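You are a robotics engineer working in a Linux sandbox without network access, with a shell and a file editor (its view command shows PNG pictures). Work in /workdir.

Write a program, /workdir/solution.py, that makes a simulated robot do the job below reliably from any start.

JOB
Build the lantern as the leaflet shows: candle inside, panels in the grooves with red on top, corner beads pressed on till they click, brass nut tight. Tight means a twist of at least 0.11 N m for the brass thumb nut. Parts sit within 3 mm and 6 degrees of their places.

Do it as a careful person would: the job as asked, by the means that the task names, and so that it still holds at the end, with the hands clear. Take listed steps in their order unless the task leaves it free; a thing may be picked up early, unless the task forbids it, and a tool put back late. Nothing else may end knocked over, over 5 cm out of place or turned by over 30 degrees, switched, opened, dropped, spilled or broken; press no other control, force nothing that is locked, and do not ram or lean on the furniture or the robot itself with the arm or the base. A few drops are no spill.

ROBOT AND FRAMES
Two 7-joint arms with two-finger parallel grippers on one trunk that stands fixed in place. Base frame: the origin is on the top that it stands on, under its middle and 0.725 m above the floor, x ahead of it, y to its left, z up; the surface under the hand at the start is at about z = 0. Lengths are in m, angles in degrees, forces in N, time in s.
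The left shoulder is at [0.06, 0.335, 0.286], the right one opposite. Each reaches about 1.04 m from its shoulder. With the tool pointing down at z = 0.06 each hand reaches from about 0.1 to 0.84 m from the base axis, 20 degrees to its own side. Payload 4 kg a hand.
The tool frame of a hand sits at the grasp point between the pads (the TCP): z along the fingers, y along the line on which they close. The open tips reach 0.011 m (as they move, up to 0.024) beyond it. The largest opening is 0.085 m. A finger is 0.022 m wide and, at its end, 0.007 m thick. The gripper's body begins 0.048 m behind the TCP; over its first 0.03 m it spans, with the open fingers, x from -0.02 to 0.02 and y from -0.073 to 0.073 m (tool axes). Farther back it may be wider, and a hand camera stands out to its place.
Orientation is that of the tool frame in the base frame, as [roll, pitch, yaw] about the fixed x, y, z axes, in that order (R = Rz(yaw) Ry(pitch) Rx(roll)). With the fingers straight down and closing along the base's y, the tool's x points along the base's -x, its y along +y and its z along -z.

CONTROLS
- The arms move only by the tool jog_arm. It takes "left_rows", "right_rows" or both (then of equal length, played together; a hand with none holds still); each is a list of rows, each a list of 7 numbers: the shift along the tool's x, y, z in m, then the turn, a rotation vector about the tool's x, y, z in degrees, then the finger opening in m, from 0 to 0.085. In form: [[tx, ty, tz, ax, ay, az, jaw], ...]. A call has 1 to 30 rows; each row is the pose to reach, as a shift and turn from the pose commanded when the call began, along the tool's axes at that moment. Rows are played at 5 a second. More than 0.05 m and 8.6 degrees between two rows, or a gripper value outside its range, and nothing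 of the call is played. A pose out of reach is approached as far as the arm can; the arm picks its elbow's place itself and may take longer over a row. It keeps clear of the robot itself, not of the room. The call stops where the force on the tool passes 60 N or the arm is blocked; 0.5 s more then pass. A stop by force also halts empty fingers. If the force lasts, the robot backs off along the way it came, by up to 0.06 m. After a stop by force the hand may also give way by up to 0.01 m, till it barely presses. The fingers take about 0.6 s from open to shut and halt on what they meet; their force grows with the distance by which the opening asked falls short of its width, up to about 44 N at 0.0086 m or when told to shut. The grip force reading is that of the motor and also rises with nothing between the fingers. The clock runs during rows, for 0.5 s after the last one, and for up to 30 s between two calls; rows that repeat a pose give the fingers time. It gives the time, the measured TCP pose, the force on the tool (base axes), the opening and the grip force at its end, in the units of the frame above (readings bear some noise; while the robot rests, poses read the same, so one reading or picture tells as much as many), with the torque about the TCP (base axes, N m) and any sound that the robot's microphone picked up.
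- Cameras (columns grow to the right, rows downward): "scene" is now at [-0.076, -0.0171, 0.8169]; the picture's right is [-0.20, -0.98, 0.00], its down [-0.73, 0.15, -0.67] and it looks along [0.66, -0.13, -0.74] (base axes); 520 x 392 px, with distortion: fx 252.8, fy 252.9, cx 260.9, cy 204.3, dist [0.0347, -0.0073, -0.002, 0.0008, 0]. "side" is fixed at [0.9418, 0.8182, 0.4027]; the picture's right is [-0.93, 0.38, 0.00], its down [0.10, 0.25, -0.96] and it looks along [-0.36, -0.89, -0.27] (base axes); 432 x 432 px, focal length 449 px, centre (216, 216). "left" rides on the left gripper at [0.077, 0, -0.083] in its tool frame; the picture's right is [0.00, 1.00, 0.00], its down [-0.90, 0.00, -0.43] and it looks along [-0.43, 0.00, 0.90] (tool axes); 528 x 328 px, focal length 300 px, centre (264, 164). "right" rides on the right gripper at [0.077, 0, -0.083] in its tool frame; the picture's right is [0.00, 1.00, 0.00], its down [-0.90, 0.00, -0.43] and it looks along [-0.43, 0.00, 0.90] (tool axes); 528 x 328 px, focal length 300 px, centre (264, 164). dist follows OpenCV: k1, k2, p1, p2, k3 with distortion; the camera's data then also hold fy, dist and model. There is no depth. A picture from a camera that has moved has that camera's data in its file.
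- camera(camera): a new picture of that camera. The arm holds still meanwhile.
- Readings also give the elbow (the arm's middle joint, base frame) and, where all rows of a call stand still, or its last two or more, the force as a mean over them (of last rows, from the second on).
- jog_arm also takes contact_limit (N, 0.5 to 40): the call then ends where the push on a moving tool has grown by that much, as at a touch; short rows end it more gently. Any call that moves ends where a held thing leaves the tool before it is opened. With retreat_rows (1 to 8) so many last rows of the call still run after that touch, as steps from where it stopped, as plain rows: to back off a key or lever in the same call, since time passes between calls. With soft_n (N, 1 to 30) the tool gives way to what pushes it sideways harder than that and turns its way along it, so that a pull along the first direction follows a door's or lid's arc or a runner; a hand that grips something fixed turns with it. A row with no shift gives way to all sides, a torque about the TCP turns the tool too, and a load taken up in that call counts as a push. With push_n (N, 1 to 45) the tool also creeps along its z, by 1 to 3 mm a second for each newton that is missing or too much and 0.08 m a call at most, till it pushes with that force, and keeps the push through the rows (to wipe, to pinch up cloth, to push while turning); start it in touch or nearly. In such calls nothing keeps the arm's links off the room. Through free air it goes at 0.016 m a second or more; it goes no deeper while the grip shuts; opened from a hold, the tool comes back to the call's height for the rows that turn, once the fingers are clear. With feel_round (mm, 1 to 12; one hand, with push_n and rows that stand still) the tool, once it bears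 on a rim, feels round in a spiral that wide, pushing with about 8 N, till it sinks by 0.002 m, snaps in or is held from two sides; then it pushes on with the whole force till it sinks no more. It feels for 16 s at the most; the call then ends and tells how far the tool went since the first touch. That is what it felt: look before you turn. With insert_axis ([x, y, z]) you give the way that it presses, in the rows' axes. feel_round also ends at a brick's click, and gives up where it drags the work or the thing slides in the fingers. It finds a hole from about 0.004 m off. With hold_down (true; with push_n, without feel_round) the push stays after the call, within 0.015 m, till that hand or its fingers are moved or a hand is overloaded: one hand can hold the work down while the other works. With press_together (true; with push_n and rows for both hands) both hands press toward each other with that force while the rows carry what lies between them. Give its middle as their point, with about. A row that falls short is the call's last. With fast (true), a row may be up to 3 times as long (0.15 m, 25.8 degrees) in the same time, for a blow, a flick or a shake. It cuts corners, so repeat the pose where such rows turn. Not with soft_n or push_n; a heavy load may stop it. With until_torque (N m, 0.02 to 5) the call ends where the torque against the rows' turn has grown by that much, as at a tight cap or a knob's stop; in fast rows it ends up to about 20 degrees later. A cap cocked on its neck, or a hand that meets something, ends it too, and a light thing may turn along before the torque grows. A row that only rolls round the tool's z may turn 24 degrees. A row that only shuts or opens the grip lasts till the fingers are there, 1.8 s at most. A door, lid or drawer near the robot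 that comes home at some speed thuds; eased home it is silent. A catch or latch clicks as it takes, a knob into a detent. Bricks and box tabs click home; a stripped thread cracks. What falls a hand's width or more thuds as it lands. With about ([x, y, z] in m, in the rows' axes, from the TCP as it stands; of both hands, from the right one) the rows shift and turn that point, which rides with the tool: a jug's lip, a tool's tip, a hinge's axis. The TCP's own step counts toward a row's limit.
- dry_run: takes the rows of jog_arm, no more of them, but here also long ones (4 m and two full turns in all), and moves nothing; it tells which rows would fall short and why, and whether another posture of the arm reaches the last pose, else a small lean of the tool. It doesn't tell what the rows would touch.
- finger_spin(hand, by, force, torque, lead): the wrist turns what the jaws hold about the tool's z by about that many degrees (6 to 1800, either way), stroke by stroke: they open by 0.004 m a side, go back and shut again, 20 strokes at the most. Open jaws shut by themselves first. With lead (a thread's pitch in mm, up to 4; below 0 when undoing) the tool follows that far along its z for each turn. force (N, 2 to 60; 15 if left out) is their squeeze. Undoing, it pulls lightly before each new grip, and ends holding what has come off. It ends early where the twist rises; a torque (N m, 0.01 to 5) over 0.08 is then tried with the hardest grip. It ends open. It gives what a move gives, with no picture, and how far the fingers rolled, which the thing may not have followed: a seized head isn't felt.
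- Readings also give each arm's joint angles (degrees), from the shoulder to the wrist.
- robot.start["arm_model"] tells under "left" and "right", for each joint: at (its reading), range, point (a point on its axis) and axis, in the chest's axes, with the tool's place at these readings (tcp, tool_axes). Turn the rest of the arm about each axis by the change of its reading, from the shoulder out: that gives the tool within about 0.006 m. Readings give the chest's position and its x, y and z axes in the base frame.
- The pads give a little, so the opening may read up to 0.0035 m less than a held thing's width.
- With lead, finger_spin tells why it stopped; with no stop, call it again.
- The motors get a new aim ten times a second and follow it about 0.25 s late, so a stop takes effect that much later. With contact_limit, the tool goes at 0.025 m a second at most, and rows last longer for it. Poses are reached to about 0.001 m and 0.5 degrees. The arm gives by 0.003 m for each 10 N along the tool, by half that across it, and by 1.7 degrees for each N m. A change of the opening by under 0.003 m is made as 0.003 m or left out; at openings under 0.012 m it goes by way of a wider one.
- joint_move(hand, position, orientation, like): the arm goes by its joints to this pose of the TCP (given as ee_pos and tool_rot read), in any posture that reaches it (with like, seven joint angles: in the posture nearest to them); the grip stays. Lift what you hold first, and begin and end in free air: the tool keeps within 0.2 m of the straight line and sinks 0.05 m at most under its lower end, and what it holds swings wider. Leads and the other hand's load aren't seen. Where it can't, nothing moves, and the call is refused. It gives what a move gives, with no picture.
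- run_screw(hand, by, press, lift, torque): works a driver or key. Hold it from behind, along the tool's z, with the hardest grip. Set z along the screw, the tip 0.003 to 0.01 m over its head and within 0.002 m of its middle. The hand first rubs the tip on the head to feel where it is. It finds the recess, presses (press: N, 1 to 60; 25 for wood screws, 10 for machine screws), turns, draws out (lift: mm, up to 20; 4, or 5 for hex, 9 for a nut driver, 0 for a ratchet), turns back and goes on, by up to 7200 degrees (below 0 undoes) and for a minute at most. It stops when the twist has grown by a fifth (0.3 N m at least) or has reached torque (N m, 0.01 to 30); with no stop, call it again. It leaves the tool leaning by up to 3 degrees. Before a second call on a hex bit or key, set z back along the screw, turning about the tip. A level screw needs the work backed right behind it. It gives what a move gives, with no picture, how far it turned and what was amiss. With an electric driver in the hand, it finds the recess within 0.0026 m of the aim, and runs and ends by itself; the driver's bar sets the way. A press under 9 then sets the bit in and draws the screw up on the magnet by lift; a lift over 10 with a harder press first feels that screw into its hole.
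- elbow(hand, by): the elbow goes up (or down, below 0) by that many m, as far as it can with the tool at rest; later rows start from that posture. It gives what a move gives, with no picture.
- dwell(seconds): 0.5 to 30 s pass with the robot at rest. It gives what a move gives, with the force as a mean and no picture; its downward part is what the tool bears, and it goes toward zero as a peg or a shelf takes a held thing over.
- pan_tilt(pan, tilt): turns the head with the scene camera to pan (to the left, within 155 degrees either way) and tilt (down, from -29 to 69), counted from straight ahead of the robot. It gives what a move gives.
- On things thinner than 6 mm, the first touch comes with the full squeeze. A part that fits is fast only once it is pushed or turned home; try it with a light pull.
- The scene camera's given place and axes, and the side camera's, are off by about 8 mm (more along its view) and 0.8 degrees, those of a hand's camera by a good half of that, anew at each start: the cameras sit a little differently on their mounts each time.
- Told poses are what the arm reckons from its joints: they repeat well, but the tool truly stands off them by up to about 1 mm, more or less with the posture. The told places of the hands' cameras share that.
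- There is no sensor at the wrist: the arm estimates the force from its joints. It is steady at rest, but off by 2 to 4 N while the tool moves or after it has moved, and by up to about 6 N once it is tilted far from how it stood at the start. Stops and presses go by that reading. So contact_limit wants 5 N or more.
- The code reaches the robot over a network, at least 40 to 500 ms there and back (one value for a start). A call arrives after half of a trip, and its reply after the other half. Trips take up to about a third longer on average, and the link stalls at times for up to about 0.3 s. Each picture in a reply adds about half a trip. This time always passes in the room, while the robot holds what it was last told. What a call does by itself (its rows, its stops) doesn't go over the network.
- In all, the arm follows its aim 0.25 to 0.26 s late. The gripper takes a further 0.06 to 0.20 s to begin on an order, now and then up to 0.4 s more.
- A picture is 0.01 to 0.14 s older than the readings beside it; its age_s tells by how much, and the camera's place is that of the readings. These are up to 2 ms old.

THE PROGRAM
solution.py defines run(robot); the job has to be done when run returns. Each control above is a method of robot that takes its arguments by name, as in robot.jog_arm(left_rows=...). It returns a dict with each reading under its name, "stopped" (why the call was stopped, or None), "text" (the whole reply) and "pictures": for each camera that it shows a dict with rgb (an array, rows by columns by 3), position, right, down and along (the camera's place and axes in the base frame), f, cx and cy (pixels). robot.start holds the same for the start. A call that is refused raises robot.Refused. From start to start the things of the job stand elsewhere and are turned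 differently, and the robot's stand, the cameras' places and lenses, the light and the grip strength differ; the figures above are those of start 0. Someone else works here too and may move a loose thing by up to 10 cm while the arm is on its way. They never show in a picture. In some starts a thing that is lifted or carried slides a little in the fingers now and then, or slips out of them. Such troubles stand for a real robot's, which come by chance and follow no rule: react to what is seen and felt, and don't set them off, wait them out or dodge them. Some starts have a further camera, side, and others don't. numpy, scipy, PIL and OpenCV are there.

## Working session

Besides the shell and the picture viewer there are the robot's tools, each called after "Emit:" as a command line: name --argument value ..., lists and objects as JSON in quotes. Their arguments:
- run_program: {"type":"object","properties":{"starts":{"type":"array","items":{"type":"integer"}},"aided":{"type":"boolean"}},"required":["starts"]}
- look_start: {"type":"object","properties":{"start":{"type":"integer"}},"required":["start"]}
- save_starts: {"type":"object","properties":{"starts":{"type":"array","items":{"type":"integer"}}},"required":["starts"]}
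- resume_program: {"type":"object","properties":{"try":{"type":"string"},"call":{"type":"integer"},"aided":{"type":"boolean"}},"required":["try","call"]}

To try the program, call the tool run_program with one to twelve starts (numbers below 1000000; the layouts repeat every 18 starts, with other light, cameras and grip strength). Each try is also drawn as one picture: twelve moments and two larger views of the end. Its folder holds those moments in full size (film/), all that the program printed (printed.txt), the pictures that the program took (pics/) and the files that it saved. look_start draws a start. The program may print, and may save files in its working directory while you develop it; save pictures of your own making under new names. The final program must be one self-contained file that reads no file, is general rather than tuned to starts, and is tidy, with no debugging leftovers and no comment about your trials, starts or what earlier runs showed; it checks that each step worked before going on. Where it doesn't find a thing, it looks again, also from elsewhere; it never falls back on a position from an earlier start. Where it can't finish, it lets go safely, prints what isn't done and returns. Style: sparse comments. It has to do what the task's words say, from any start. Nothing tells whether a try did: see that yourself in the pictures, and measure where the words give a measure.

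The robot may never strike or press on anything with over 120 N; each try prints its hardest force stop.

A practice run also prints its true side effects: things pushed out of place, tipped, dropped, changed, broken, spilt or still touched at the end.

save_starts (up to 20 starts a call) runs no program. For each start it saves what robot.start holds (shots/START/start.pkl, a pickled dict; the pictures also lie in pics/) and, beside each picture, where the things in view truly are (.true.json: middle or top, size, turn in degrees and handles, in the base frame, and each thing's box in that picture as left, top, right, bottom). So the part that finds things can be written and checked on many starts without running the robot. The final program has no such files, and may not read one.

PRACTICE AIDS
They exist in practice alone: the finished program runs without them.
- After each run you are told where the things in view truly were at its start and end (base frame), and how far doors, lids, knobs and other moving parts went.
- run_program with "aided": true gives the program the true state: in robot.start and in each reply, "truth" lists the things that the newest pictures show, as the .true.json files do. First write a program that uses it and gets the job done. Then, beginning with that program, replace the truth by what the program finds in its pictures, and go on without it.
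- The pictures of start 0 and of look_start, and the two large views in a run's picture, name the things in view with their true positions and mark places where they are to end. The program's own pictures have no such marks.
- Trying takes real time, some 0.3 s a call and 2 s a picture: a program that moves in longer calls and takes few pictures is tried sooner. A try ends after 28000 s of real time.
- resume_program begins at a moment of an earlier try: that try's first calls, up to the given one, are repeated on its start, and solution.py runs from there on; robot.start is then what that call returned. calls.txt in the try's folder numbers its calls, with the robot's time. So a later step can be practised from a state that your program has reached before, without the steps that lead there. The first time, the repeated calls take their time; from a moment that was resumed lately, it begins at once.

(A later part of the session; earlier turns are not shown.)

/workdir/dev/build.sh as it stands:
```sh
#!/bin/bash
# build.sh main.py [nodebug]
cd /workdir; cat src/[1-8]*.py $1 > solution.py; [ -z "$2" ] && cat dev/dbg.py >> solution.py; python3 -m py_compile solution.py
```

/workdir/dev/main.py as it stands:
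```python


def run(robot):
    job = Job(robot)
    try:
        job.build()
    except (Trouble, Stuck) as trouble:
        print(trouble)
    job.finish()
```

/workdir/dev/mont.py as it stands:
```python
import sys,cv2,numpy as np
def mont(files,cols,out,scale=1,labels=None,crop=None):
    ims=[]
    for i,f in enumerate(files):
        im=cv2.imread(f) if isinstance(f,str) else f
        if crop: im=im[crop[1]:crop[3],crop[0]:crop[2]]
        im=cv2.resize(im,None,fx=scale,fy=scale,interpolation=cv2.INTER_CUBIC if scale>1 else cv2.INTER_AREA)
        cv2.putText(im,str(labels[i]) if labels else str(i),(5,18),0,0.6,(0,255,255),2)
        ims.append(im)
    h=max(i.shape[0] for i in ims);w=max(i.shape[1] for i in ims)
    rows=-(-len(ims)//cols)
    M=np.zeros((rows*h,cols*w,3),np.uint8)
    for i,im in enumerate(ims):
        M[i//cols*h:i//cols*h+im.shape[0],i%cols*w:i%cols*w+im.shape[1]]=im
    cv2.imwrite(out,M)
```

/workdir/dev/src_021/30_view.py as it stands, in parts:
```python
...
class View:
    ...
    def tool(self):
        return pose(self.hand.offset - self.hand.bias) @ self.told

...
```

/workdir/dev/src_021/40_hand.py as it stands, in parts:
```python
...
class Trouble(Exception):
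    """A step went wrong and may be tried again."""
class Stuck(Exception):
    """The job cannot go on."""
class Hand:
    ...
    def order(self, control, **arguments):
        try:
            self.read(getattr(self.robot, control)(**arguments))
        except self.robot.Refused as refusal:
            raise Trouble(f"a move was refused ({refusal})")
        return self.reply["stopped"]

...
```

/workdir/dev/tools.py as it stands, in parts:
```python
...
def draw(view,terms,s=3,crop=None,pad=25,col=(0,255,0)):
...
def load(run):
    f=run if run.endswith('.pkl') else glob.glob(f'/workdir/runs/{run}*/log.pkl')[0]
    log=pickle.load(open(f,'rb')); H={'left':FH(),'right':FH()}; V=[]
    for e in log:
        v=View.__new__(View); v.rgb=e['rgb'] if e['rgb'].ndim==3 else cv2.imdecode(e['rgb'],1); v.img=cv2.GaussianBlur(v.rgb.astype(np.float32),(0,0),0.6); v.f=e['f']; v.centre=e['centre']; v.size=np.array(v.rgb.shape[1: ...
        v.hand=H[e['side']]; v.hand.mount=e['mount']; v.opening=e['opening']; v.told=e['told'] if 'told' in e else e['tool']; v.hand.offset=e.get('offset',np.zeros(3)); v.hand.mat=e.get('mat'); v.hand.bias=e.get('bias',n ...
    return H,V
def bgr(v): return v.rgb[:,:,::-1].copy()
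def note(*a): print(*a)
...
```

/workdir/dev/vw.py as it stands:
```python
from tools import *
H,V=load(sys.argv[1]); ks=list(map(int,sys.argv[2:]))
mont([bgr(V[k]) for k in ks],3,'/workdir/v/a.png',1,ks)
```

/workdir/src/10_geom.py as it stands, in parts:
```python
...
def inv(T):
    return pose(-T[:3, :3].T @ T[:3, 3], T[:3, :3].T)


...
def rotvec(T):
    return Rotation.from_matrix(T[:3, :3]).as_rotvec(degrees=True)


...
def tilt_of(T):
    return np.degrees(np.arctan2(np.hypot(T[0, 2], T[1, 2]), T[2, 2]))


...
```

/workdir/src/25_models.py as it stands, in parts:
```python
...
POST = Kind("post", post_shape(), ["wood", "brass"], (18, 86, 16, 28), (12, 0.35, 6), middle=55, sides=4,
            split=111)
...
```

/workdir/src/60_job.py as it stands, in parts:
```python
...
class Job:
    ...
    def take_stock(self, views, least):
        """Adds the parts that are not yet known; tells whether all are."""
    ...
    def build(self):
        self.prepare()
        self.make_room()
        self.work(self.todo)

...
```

```bash
cd /workdir && sed -n '/#64 v17/,/left the fingers;/p' runs/022_start54/trace.txt | cut -c1-220; sed -n '/#96 v27/,/#112/p' runs/022_start54/trace.txt | cut -c1-200; cd dev; python3 - <<'E'
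from tools import *
H,V=load('022_start54'); ims=[]
for k in (13,28,29):
    v=V[k]; n,held=v.e['held']; ims+=[cv2.resize(bgr(v),None,fx=2,fy=2)[:,200:860],draw(v,[(POST.shape,v.tool@held)],2)[:,200:860]]
mont(ims,3,'/workdir/v/a.png',1)
E
```

```text
#64 v17 seen post 0.76 [520.7  84.8  19. ] 90.014 [0.72, 0.72, 0.88, 0.69]
  .65 7 t381.9 l at [558.8,106.9,39.2] [179.7,36.2,29.6] F[1.5,0.2,3.0] o32.4 j[-22,90,-36] sw2 ez0.44  {'contact_limit': 7}
  .66 1 t383.0 l at [559.4,107.0,37.1] [179.7,36.1,29.6] F[-0.3,-0.6,2.5] o32.4 j[-22,90,-36] sw2 ez0.44  
  .67 1 t384.3 l at [559.3,107.0,36.9] [179.7,36.1,29.6] F[0.1,-0.8,2.5] o18.0 j[-22,90,-36] sw2 ez0.43  
#67 v17 move post left True True 8.5
  .68 3 t385.8 l at [559.2,106.9,65.4] [179.7,36.1,29.6] F[1.7,-1.8,-1.1] o18.0 j[-22,93,-36] sw2 ez0.45  
  .69 18 t387.9 l at [559.2,107.6,183.1] [-179.9,16.4,29.7] F[0.9,-2.2,-0.2] o0.0 j[-14,84,-43] sw-2 ez0.58 ['heard: thud','stopped in row 6 (left hand): the held thing left the tool'] 
the post left the fingers; looking again
#96 v27 seen post 0.75 [588.2 118.1  27.6] 80.946 [0.78, 0.63, 0.81, 0.83]
  .97 11 t441.3 l at [581.1,114.6,41.3] [-179.8,35.8,29.4] F[1.0,-2.8,2.9] o32.4 j[-24,96,-36] sw-0 ez0.41  {'contact_limit': 7}
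  .98 1 t442.5 l at [581.4,114.7,38.0] [-179.9,35.7,29.4] F[1.9,-1.7,2.3] o32.4 j[-24,96,-36] sw-0 ez0.41  
  .99 1 t443.6 l at [580.2,114.7,39.2] [-179.9,35.7,29.4] F[0.8,-2.4,1.2] o32.4 j[-24,96,-36] sw-0 ez0.41  
  .100 1 t445.1 l at [580.5,114.8,39.5] [-179.6,36.1,29.5] F[0.9,-1.2,3.4] o18.0 j[-24,97,-36] sw-0 ez0.41  
#100 v27 move post left True True 7.5
  .101 3 t446.7 l at [579.9,114.2,67.2] [-179.6,36.1,29.5] F[0.4,-1.7,0.5] o18.0 j[-24,99,-37] sw0 ez0.43  
  .102 19 t451.6 l at [588.9,-87.1,237.6] [179.8,-30.0,-0.2] F[2.1,-2.6,0.6] o18.0 j[12,49,-51] sw-11 ez0.61  
  .103 5 t453.5 l at [589.4,-87.9,124.7] [180.0,-45.5,-0.2] F[2.5,-1.5,-0.9] o18.0 j[25,17,-79] sw-29 ez0.54  
#104 v28 load post 0.0 0 [1.  0.6 0.1 0.1 0.8 5.6 1.1] [0.23, 0.34, 0.32, 0.28, 0.21, 0.21, 0.21, 0.18, 0.18, 0.11, 0.12] 211
  .105 9 t457.7 l at [589.3,-87.1,88.1] [-179.9,-45.4,-0.2] F[3.0,-2.4,1.4] o18.0 j[24,13,-82] sw-32 ez0.52  {'contact_limit': 6.5}
  .106 20 t460.2 l at [588.8,-87.3,85.1] [-180.0,-45.4,-0.2] F[0.8,-2.8,0.0] o18.0 j[24,13,-82] sw-32 ez0.51 ['stopped in row 8 (left hand): touch'] {'contact_limit': 6.5}
#106 v28 left post [-0.4 -0.3] 11.92
  .107 1 t461.3 l at [589.6,-87.1,88.5] [-180.0,-45.4,-0.2] F[1.8,-1.1,-1.3] o18.0 j[24,13,-82] sw-32 ez0.52  
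  .108 1 t462.4 l at [589.5,-87.3,88.3] [-180.0,-45.4,-0.2] F[1.8,-1.1,-1.3] o18.0 j[24,13,-82] sw-32 ez0.52  {'contact_limit': 6.5}
  .109 1 t463.6 l at [589.4,-86.2,88.2] [-180.0,-45.4,-0.2] F[3.4,-1.9,-0.5] o18.0 j[24,13,-82] sw-31 ez0.52  
  .110 1 t464.7 l at [589.4,-86.3,88.3] [-180.0,-45.4,-0.2] F[3.3,-1.9,-0.5] o18.0 j[24,13,-82] sw-31 ez0.52  
  .111 1 t465.9 l at [589.5,-87.4,88.3] [-180.0,-45.4,-0.2] F[2.7,-1.7,0.0] o18.0 j[24,13,-82] sw-32 ez0.52  
  .112 20 t468.3 l at [589.4,-87.5,84.8] [-179.9,-44.9,-0.2] F[2.8,-0.6,1.7] o18.0 j[24,14,-81] sw-31 ez0.52 ['stopped in row 7 (left hand): touch'] {'contact_limit': 6.5}
#112 v28 left post [-0.2 -0.4] 11.62
```

View /workdir/v/a.png

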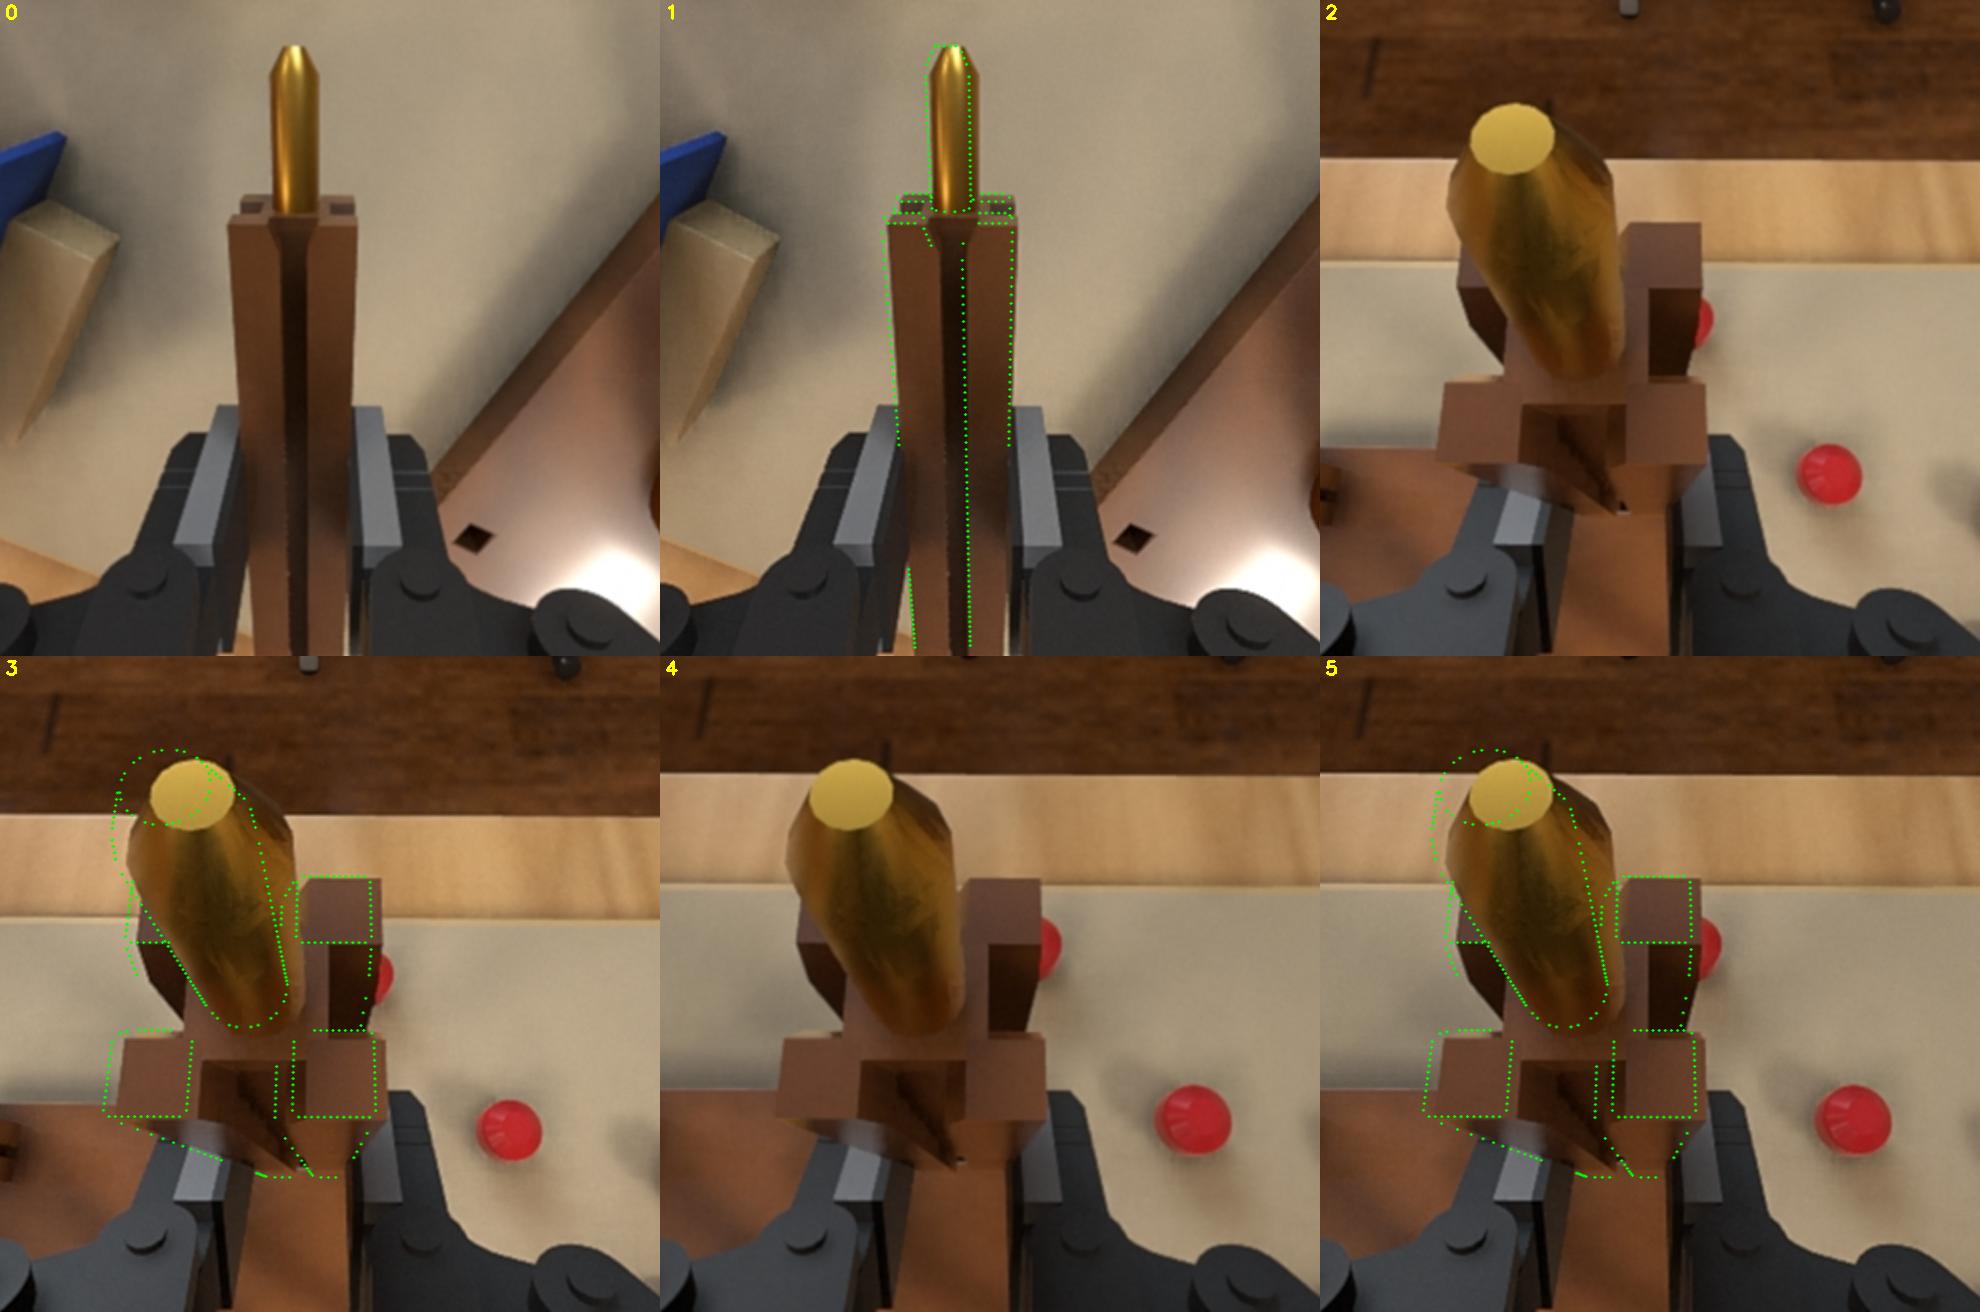

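```bash
cd /workdir && grep -E "move panel|placed post|seen panel" runs/021_start57/trace.txt | head -9; cat > dev/dropx.py <<'E'

DROPS=list(@DROPS@)
_play=Hand.play; _ins=Job.insert; _cnt=[None]
def _p(self,poses,jaw,**o):
    if _cnt[0] is not None and self.load:
        k=_cnt[0]
        if k>=len(poses): _cnt[0]-=len(poses)
        else:
            _cnt[0]=None
            rows=[[*map(float,(inv(self.aim)@T)[:3,3]),*map(float,rotvec(inv(self.aim)@T)),float(jaw if i<k else self.load.kind.width+0.006)] for i,T in enumerate(poses[:k+4])]
            self.order("jog_arm",**{self.side+"_rows":rows}); self.aim=self.at.copy(); self.jaw=rows[-1][6]
            self.load.lost_at,self.load=self.at[:3,3],None
            raise Trouble("dropped on purpose")
    return _play(self,poses,jaw,**o)
def _i2(self,hand,goal):
    if DROPS: _cnt[0]=DROPS.pop(0)
    return _ins(self,hand,goal)
Hand.play=_p; Job.insert=_i2
E
```

```text
#133 v32 placed post [-0.6 -0.9  0.9] [-0.7 -0.6  0.9] 1.074
#178 v39 placed post [ 0.3 -0.5  0.5] [ 0.5 -0.2  0.5] 0.248
#201 v45 placed post [ 0.2 -0.8  0.9] [ 0.2 -0.6  0.9] 0.346
#229 v51 placed post [-0.3 -0.9  1. ] [-0.3 -0.7  1. ] 0.418
#234 v53 seen panel 0.91 [446.  212.7  63.7] 1.544 [0.96, 0.89]
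#236 v54 seen panel 0.9 [446.  212.8  63.7] 1.557 [0.96, 0.89, 0.9]
#242 v54 move panel left True True 0.2
#257 v56 seen panel 0.95 [500.3 -37.6  79.3] 0.136 [0.99, 0.98]
#262 v58 seen panel 0.93 [445.9 268.9  63.8] 1.621 [0.93, 0.97]
```

```bash
cd /workdir/dev && cat > mkx.sh <<'E'
#!/bin/bash
# mkx.sh RUN VIEW DROPS [code]
cd /workdir/dev; python3 resume.py $1 $2 "${4:-pass}"; sed "s/@DROPS@/$3/" dropx.py >> rmain.py; [ -n "$5" ] && cat $5 >> rmain.py; cd ..; dev/build.sh dev/rmain.py
E
chmod +x mkx.sh; cat > xland.py <<'E'
_rev=Job.review
def _r(self,step):
    old=list(self.loose); self.search_table=lambda views=(),first_row=0: self.take_stock(views,0.5)
    _rev(self,step)
    for t in self.loose:
        if t not in old: t.blocked=True; note('LANDED',t.middle*1e3-self.base[:3,3]*(1e3,1e3,0),tilt_of(t.T),t.T[:3,2],t.T[:3,1])
    if not DROPS: raise Stuck('end')
Job.review=_r
E
./mkx.sh 021_start57 51 "[13,10,8,7]" pass xland.py
```

```text
view 51 is call 229 -> resume at call 228
```

Emit:
resume_program --try "021_start57" --call 229

```text
start 57: the program ran to its end; ended at 751 s after 97 calls; force stops 0; side effects: lantern panel3 on the floor; picture: runs/023_start57/film.png
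truly, at the start (base frame, m): battery candle middle [0.573, 0.153, 0.04], turned 142.0 degrees; grooved post middle [0.585, 0.205, 0.083], turned 90.0 degrees; grooved post middle [0.585, 0.265, 0.083], turned 90.0 degrees; grooved post middle [0.585, 0.325, 0.083], turned 90.0 degrees; grooved post middle [0.585, 0.385, 0.083], turned 90.0 degrees; red and blue panel middle [0.445, 0.214, 0.063], turned 180.0 degrees; red and blue panel middle [0.445, 0.27, 0.063], turned 180.0 degrees; red and blue panel middle [0.445, 0.326, 0.063], turned 180.0 degrees; red and blue panel middle [0.445, 0.382, 0.063], turned 180.0 degrees; top frame middle [0.436, -0.146, 0.04], turned 5.0 degrees; lantern roof middle [0.424, -0.334, 0.029], turned -134.0 degrees; red corner bead middle [0.563, -0.085, 0.019], turned -114.0 degrees; red corner bead middle [0.623, -0.017, 0.019], turned -48.0 degrees; red corner bead middle [0.63, -0.307, 0.019], turned 108.0 degrees; red corner bead middle [0.617, -0.392, 0.019], turned -10.0 degrees; brass thumb nut middle [0.52, -0.383, 0.024], turned 71.0 degrees
truly, at the end (base frame, m): battery candle middle [0.5, 0.015, 0.056], turned 80.0 degrees; grooved post middle [0.552, 0.067, 0.085], turned 180.0 degrees; grooved post middle [0.552, -0.037, 0.085], turned 180.0 degrees; grooved post middle [0.448, -0.037, 0.085], turned -180.0 degrees; grooved post middle [0.448, 0.067, 0.085], turned 89.0 degrees; red and blue panel middle [0.5, -0.037, 0.079], turned -179.0 degrees; red and blue panel middle [0.379, -0.039, 0.016], turned -2.0 degrees; red and blue panel middle [0.458, 0.13, 0.019], turned 175.0 degrees; red and blue panel middle [0.602, 0.063, -0.723], turned -159.0 degrees; top frame middle [0.436, -0.146, 0.04], turned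 5.0 degrees; lantern roof middle [0.424, -0.334, 0.029], turned -134.0 degrees; red corner bead middle [0.563, -0.085, 0.019], turned -114.0 degrees; red corner bead middle [0.623, -0.017, 0.019], turned -48.0 degrees; red corner bead middle [0.63, -0.307, 0.019], turned 108.0 degrees; red corner bead middle [0.617, -0.392, 0.019], turned -11.0 degrees; brass thumb nut middle [0.52, -0.383, 0.024], turned 71.0 degrees
dropped on purpose; looking again
dropped on purpose; looking again
dropped on purpose; looking again
dropped on purpose; looking again
end
not done: panel, panel, panel, panel, top frame, bead, bead, bead, bead, roof, nut
```

```bash
cd /workdir && r=$(ls -d runs/* | tail -1); grep -E -B1 "dropped on" $r/trace.txt | cut -c1-150; grep -E "fallen|LANDED|landed|check" $r/trace.txt | cut -c1-150
```

```text
  .18 1 t608.2 l at [499.2,-43.3,252.5] [-179.9,-0.7,-0.6] F[-1.4,3.2,-0.9] o9.9 j[5,80,-43] sw6 ez0.61 ['heard: thud'] 
dropped on purpose; looking again
--
  .40 14 t641.6 l at [498.9,-37.1,250.6] [180.0,0.2,-0.6] F[-0.2,2.3,-0.3] o9.9 j[1,80,-40] sw3 ez0.61 ['heard: thud'] 
dropped on purpose; looking again
--
  .60 12 t675.3 l at [484.2,72.2,287.8] [-179.6,-0.3,-0.4] F[-1.1,3.2,-0.2] o9.9 j[0,78,-31] sw1 ez0.66 ['heard: thud'] 
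dropped on purpose; looking again
--
  .82 11 t713.0 l at [474.6,153.4,286.9] [-179.2,-0.1,-0.6] F[-1.4,2.6,0.4] o9.9 j[-1,75,-21] sw-2 ez0.68 ['heard: thud,thud'] 
dropped on purpose; looking again
#26 v7 check post 0.681 148
#26 v7 check post 0.642 132
#26 v7 check post 0.656 229
#26 v7 check post 0.73 229
#26 v7 landed 0.866
#26 v7 LANDED [ -1.1 -51.1  79.5] 0.353 [-0. -0.  1.] [0. 1. 0.]
#48 v13 check post 0.665 142
#48 v13 check post 0.635 131
#48 v13 check post 0.662 193
#48 v13 check post 0.722 228
#48 v13 landed 0.763
#48 v13 fallen panel 0.579 [392.3 -37.6  18.4] 80.91
#48 v13 LANDED [-108.5  -52.3   18.4] 80.91 [-0.  -1.   0.2] [ 0.  -0.2 -1. ]
#68 v19 check post 0.673 144
#68 v19 check post 0.645 133
#68 v19 check post 0.675 197
#68 v19 check post 0.723 229
#68 v19 landed 0.42
#68 v19 fallen panel 0.859 [460.4 131.4  19.5] 80.587
#68 v19 LANDED [-40.4 116.7  19.5] 80.587 [-0.1 -1.   0.2] [-0.  -0.2 -1. ]
#96 v28 check post 0.582 345
#96 v28 check post 0.628 327
#96 v28 check post 0.684 412
#96 v28 check post 0.61 452
#96 v28 landed 0.723
#96 v28 fallen panel 0.228 [473.7  14.2  59.5] 1.14
#96 v28 fallen panel 0.277 [475.   10.1  74.9] 2.351
```

```bash
cd /workdir/dev && python3 vw.py 023_start57 11 12 13 17 18 19 23 25 28
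```

```text
(no output)
```

View /workdir/v/a.png

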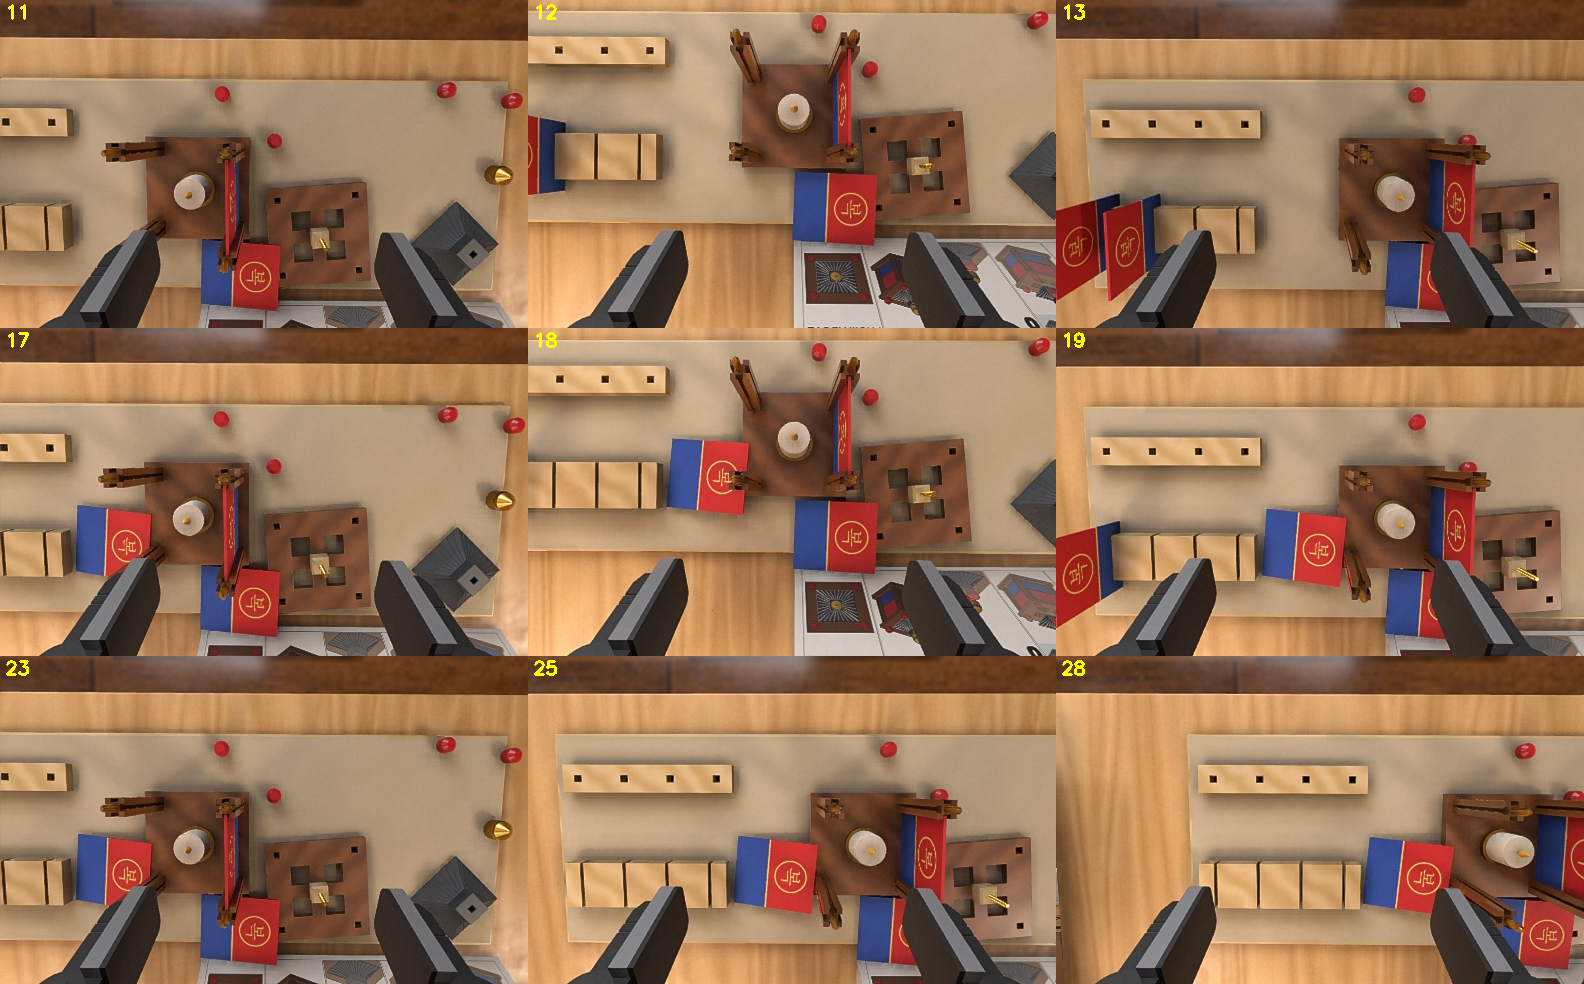

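Emit:
run_program --starts '[79,83,84,85,86,88]'

```text
start 79: the program ran to its end; ended at 1311 s after 612 calls; force stops 0; side effects: none; picture: runs/024_start79/film.png
truly, at the start (base frame, m): battery candle middle [0.585, 0.225, 0.04], turned 35.0 degrees; grooved post middle [0.635, 0.205, 0.083], turned 90.0 degrees; grooved post middle [0.635, 0.265, 0.083], turned 90.0 degrees; grooved post middle [0.635, 0.325, 0.083], turned 90.0 degrees; grooved post middle [0.635, 0.385, 0.083], turned 90.0 degrees; red and blue panel middle [0.495, 0.214, 0.063], turned 180.0 degrees; red and blue panel middle [0.495, 0.27, 0.063], turned 180.0 degrees; red and blue panel middle [0.495, 0.326, 0.063], turned 180.0 degrees; red and blue panel middle [0.495, 0.382, 0.063], turned 180.0 degrees; top frame middle [0.487, -0.185, 0.04], turned -173.0 degrees; lantern roof middle [0.486, -0.356, 0.029], turned 78.0 degrees; red corner bead middle [0.645, -0.069, 0.019], turned -117.0 degrees; red corner bead middle [0.709, -0.158, 0.01], turned -16.0 degrees; red corner bead middle [0.711, -0.383, 0.01], turned -57.0 degrees; red corner bead middle [0.634, -0.179, 0.019], turned 161.0 degrees; brass thumb nut middle [0.709, -0.207, 0.015], turned -157.0 degrees
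truly, at the end (base frame, m): battery candle middle [0.55, 0.015, 0.056], turned -10.0 degrees; grooved post middle [0.602, 0.067, 0.085], turned -180.0 degrees; grooved post middle [0.602, -0.037, 0.085], turned -180.0 degrees; grooved post middle [0.498, -0.037, 0.085], turned -180.0 degrees; grooved post middle [0.498, 0.067, 0.085], turned 90.0 degrees; red and blue panel middle [0.549, -0.037, 0.079], turned 179.0 degrees; red and blue panel middle [0.602, 0.014, 0.079], turned 89.0 degrees; red and blue panel middle [0.498, 0.016, 0.079], turned 89.0 degrees; red and blue panel middle [0.551, 0.067, 0.079], turned 179.0 degrees; top frame middle [0.55, 0.015, 0.166], turned 179.0 degrees; lantern roof middle [0.551, 0.014, 0.165], turned 88.0 degrees; red corner bead middle [0.602, 0.067, 0.155], turned -162.0 degrees; red corner bead middle [0.498, -0.037, 0.155], turned 31.0 degrees; red corner bead middle [0.498, 0.067, 0.155], turned -12.0 degrees; red corner bead middle [0.602, -0.037, 0.155], turned 178.0 degrees; brass thumb nut middle [0.55, 0.015, 0.199], turned 178.0 degrees
the candle is not where it was; looking again
the candle is not where it was; looking again
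the candle is not where it was; looking again
the candle is not where it was; looking again

start 83: the program ran to its end; ended at 1251 s after 672 calls; force stops 0; side effects: none; picture: runs/024_start83/film.png
truly, at the start (base frame, m): battery candle middle [0.549, 0.175, 0.04], turned 76.0 degrees; grooved post middle [0.635, 0.205, 0.083], turned 90.0 degrees; grooved post middle [0.635, 0.265, 0.083], turned 90.0 degrees; grooved post middle [0.635, 0.325, 0.083], turned 90.0 degrees; grooved post middle [0.635, 0.385, 0.083], turned 90.0 degrees; red and blue panel middle [0.495, 0.214, 0.063], turned 180.0 degrees; red and blue panel middle [0.495, 0.27, 0.063], turned 180.0 degrees; red and blue panel middle [0.495, 0.326, 0.063], turned 180.0 degrees; red and blue panel middle [0.495, 0.382, 0.063], turned 180.0 degrees; top frame middle [0.49, -0.17, 0.04], turned 90.0 degrees; lantern roof middle [0.441, -0.313, 0.029], turned -104.0 degrees; red corner bead middle [0.642, -0.081, 0.019], turned 125.0 degrees; red corner bead middle [0.711, -0.105, 0.01], turned -36.0 degrees; red corner bead middle [0.553, -0.373, 0.019], turned 25.0 degrees; red corner bead middle [0.672, -0.351, 0.019], turned 89.0 degrees; brass thumb nut middle [0.745, -0.422, 0.011], turned 179.0 degrees
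truly, at the end (base frame, m): battery candle middle [0.551, 0.014, 0.056], turned 91.0 degrees; grooved post middle [0.602, 0.067, 0.085], turned -180.0 degrees; grooved post middle [0.602, -0.037, 0.085], turned -180.0 degrees; grooved post middle [0.498, -0.037, 0.085], turned 90.0 degrees; grooved post middle [0.498, 0.067, 0.085], turned 90.0 degrees; red and blue panel middle [0.549, -0.037, 0.079], turned 179.0 degrees; red and blue panel middle [0.602, 0.014, 0.079], turned 89.0 degrees; red and blue panel middle [0.498, 0.016, 0.079], turned 89.0 degrees; red and blue panel middle [0.551, 0.067, 0.079], turned 179.0 degrees; top frame middle [0.55, 0.015, 0.166], turned 89.0 degrees; lantern roof middle [0.55, 0.014, 0.165], turned -91.0 degrees; red corner bead middle [0.602, 0.067, 0.155], turned 75.0 degrees; red corner bead middle [0.602, -0.037, 0.155], turned -4.0 degrees; red corner bead middle [0.498, -0.037, 0.155], turned 54.0 degrees; red corner bead middle [0.498, 0.067, 0.155], turned 136.0 degrees; brass thumb nut middle [0.55, 0.015, 0.199], turned 88.0 degrees
the post left the fingers; looking again

start 84: the program ran to its end; ended at 1030 s after 533 calls; force stops 0; side effects: none; picture: runs/024_start84/film.png
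truly, at the start (base frame, m): battery candle middle [0.718, 0.011, 0.034], turned 155.0 degrees; grooved post middle [0.635, 0.105, 0.083], turned 90.0 degrees; grooved post middle [0.635, 0.165, 0.083], turned 90.0 degrees; grooved post middle [0.635, 0.225, 0.083], turned 90.0 degrees; grooved post middle [0.635, 0.285, 0.083], turned 90.0 degrees; red and blue panel middle [0.495, 0.114, 0.063], turned 180.0 degrees; red and blue panel middle [0.495, 0.17, 0.063], turned 180.0 degrees; red and blue panel middle [0.495, 0.226, 0.063], turned 180.0 degrees; red and blue panel middle [0.495, 0.282, 0.063], turned 180.0 degrees; top frame middle [0.49, -0.27, 0.04], turned 90.0 degrees; lantern roof middle [0.424, -0.495, 0.029], turned -77.0 degrees; red corner bead middle [0.6, -0.224, 0.019], turned -90.0 degrees; red corner bead middle [0.578, 0.033, 0.019], turned -7.0 degrees; red corner bead middle [0.68, -0.074, 0.019], turned -74.0 degrees; red corner bead middle [0.606, -0.393, 0.019], turned -174.0 degrees; brass thumb nut middle [0.71, -0.142, 0.019], turned 144.0 degrees
truly, at the end (base frame, m): battery candle middle [0.55, -0.085, 0.056], turned 126.0 degrees; grooved post middle [0.602, -0.033, 0.085], turned -180.0 degrees; grooved post middle [0.602, -0.137, 0.085], turned -180.0 degrees; grooved post middle [0.498, -0.137, 0.085], turned 90.0 degrees; grooved post middle [0.498, -0.033, 0.085], turned 90.0 degrees; red and blue panel middle [0.549, -0.137, 0.079], turned 179.0 degrees; red and blue panel middle [0.602, -0.086, 0.079], turned -91.0 degrees; red and blue panel middle [0.498, -0.084, 0.079], turned 89.0 degrees; red and blue panel middle [0.551, -0.033, 0.079], turned 179.0 degrees; top frame middle [0.55, -0.085, 0.166], turned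 89.0 degrees; lantern roof middle [0.55, -0.085, 0.165], turned -91.0 degrees; red corner bead middle [0.602, -0.137, 0.155], turned -45.0 degrees; red corner bead middle [0.602, -0.033, 0.155], turned -141.0 degrees; red corner bead middle [0.498, -0.137, 0.155], turned -41.0 degrees; red corner bead middle [0.498, -0.033, 0.155], turned -143.0 degrees; brass thumb nut middle [0.55, -0.085, 0.199], turned 134.0 degrees

start 85: the program ran to its end; ended at 69 s after 41 calls; force stops 0; side effects: none; picture: runs/024_start85/film.png
truly, at the start (base frame, m): battery candle middle [0.75, 0.109, 0.019], turned 94.0 degrees; grooved post middle [0.635, 0.205, 0.083], turned 90.0 degrees; grooved post middle [0.635, 0.265, 0.083], turned 90.0 degrees; grooved post middle [0.635, 0.325, 0.083], turned 90.0 degrees; grooved post middle [0.635, 0.385, 0.083], turned 90.0 degrees; red and blue panel middle [0.495, 0.214, 0.063], turned 180.0 degrees; red and blue panel middle [0.495, 0.27, 0.063], turned 180.0 degrees; red and blue panel middle [0.495, 0.326, 0.063], turned 180.0 degrees; red and blue panel middle [0.495, 0.382, 0.063], turned 180.0 degrees; top frame middle [0.49, -0.17, 0.04], turned 90.0 degrees; lantern roof middle [0.497, -0.378, 0.029], turned -4.0 degrees; red corner bead middle [0.64, -0.135, 0.019], turned 90.0 degrees; red corner bead middle [0.678, 0.049, 0.019], turned 111.0 degrees; red corner bead middle [0.589, -0.191, 0.019], turned -73.0 degrees; red corner bead middle [0.556, -0.271, 0.019], turned -30.0 degrees; brass thumb nut middle [0.631, -0.376, 0.024], turned -171.0 degrees
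truly, at the end (base frame, m): battery candle middle [0.75, 0.109, 0.019], turned 94.0 degrees; grooved post middle [0.635, 0.205, 0.083], turned 90.0 degrees; grooved post middle [0.635, 0.265, 0.083], turned 90.0 degrees; grooved post middle [0.635, 0.325, 0.083], turned 90.0 degrees; grooved post middle [0.635, 0.385, 0.083], turned 90.0 degrees; red and blue panel middle [0.495, 0.214, 0.063], turned 180.0 degrees; red and blue panel middle [0.495, 0.27, 0.063], turned 180.0 degrees; red and blue panel middle [0.495, 0.326, 0.063], turned 180.0 degrees; red and blue panel middle [0.495, 0.382, 0.063], turned 180.0 degrees; top frame middle [0.49, -0.17, 0.04], turned 90.0 degrees; lantern roof middle [0.497, -0.378, 0.029], turned -4.0 degrees; red corner bead middle [0.64, -0.135, 0.019], turned 90.0 degrees; red corner bead middle [0.678, 0.049, 0.019], turned 111.0 degrees; red corner bead middle [0.589, -0.191, 0.019], turned -73.0 degrees; red corner bead middle [0.556, -0.271, 0.019], turned -30.0 degrees; brass thumb nut middle [0.631, -0.376, 0.024], turned -171.0 degrees
the left arm did not get there (out of reach)
the left arm did not get there (out of reach)
not done: candle, post, post, post, post, panel, panel, panel, panel, top frame, bead, bead, bead, bead, roof, nut

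start 86: the program ran to its end; ended at 1090 s after 554 calls; force stops 0; side effects: none; picture: runs/024_start86/film.png
truly, at the start (base frame, m): battery candle middle [0.716, 0.09, 0.034], turned -168.0 degrees; grooved post middle [0.635, 0.155, 0.083], turned 90.0 degrees; grooved post middle [0.635, 0.215, 0.083], turned 90.0 degrees; grooved post middle [0.635, 0.275, 0.083], turned 90.0 degrees; grooved post middle [0.635, 0.335, 0.083], turned 90.0 degrees; red and blue panel middle [0.495, 0.164, 0.063], turned 180.0 degrees; red and blue panel middle [0.495, 0.22, 0.063], turned 180.0 degrees; red and blue panel middle [0.495, 0.276, 0.063], turned 180.0 degrees; red and blue panel middle [0.495, 0.332, 0.063], turned 180.0 degrees; top frame middle [0.472, -0.231, 0.04], turned -85.0 degrees; lantern roof middle [0.444, -0.434, 0.029], turned -147.0 degrees; red corner bead middle [0.651, -0.094, 0.019], turned 4.0 degrees; red corner bead middle [0.609, -0.224, 0.019], turned -139.0 degrees; red corner bead middle [0.672, -0.17, 0.019], turned 122.0 degrees; red corner bead middle [0.572, -0.439, 0.019], turned 161.0 degrees; brass thumb nut middle [0.583, -0.305, 0.024], turned 50.0 degrees
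truly, at the end (base frame, m): battery candle middle [0.551, -0.035, 0.056], turned -152.0 degrees; grooved post middle [0.602, 0.017, 0.085], turned -180.0 degrees; grooved post middle [0.602, -0.087, 0.085], turned -180.0 degrees; grooved post middle [0.498, -0.087, 0.085], turned -180.0 degrees; grooved post middle [0.498, 0.017, 0.085], turned 90.0 degrees; red and blue panel middle [0.549, -0.087, 0.079], turned 179.0 degrees; red and blue panel middle [0.602, -0.036, 0.079], turned 89.0 degrees; red and blue panel middle [0.498, -0.034, 0.079], turned 89.0 degrees; red and blue panel middle [0.551, 0.017, 0.079], turned 179.0 degrees; top frame middle [0.55, -0.035, 0.166], turned -91.0 degrees; lantern roof middle [0.551, -0.035, 0.165], turned 179.0 degrees; red corner bead middle [0.498, -0.087, 0.155], turned 17.0 degrees; red corner bead middle [0.602, -0.087, 0.155], turned -124.0 degrees; red corner bead middle [0.602, 0.017, 0.155], turned 137.0 degrees; red corner bead middle [0.498, 0.017, 0.155], turned -140.0 degrees; brass thumb nut middle [0.55, -0.035, 0.199], turned 27.0 degrees

start 88: the program ran to its end; ended at 1156 s after 615 calls; force stops 0; side effects: none; picture: runs/024_start88/film.png
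truly, at the start (base frame, m): battery candle middle [0.658, -0.089, 0.04], turned -165.0 degrees; grooved post middle [0.635, 0.205, 0.083], turned 90.0 degrees; grooved post middle [0.635, 0.265, 0.083], turned 90.0 degrees; grooved post middle [0.635, 0.325, 0.083], turned 90.0 degrees; grooved post middle [0.635, 0.385, 0.083], turned 90.0 degrees; red and blue panel middle [0.495, 0.214, 0.063], turned 180.0 degrees; red and blue panel middle [0.495, 0.27, 0.063], turned 180.0 degrees; red and blue panel middle [0.495, 0.326, 0.063], turned 180.0 degrees; red and blue panel middle [0.495, 0.382, 0.063], turned 180.0 degrees; top frame middle [0.478, -0.141, 0.04], turned 1.0 degrees; lantern roof middle [0.447, -0.416, 0.027], turned -152.0 degrees; red corner bead middle [0.618, -0.141, 0.019], turned -172.0 degrees; red corner bead middle [0.692, -0.349, 0.019], turned 131.0 degrees; red corner bead middle [0.654, 0.003, 0.019], turned -114.0 degrees; red corner bead middle [0.61, -0.384, 0.019], turned -18.0 degrees; brass thumb nut middle [0.693, -0.182, 0.024], turned 129.0 degrees
truly, at the end (base frame, m): battery candle middle [0.55, 0.015, 0.056], turned -141.0 degrees; grooved post middle [0.602, 0.067, 0.085], turned -180.0 degrees; grooved post middle [0.602, -0.037, 0.085], turned -180.0 degrees; grooved post middle [0.498, -0.037, 0.085], turned -180.0 degrees; grooved post middle [0.498, 0.067, 0.085], turned 90.0 degrees; red and blue panel middle [0.549, -0.037, 0.079], turned 179.0 degrees; red and blue panel middle [0.602, 0.014, 0.079], turned 89.0 degrees; red and blue panel middle [0.498, 0.016, 0.079], turned 89.0 degrees; red and blue panel middle [0.551, 0.067, 0.079], turned 179.0 degrees; top frame middle [0.55, 0.015, 0.166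], turned -1.0 degrees; lantern roof middle [0.55, 0.015, 0.165], turned -91.0 degrees; red corner bead middle [0.602, 0.067, 0.155], turned -142.0 degrees; red corner bead middle [0.498, 0.067, 0.155], turned 175.0 degrees; red corner bead middle [0.602, -0.037, 0.155], turned 107.0 degrees; red corner bead middle [0.498, -0.037, 0.155], turned 12.0 degrees; brass thumb nut middle [0.55, 0.015, 0.199], turned 89.0 degrees
the bead left the fingers; looking again
the roof left the fingers; looking again
```

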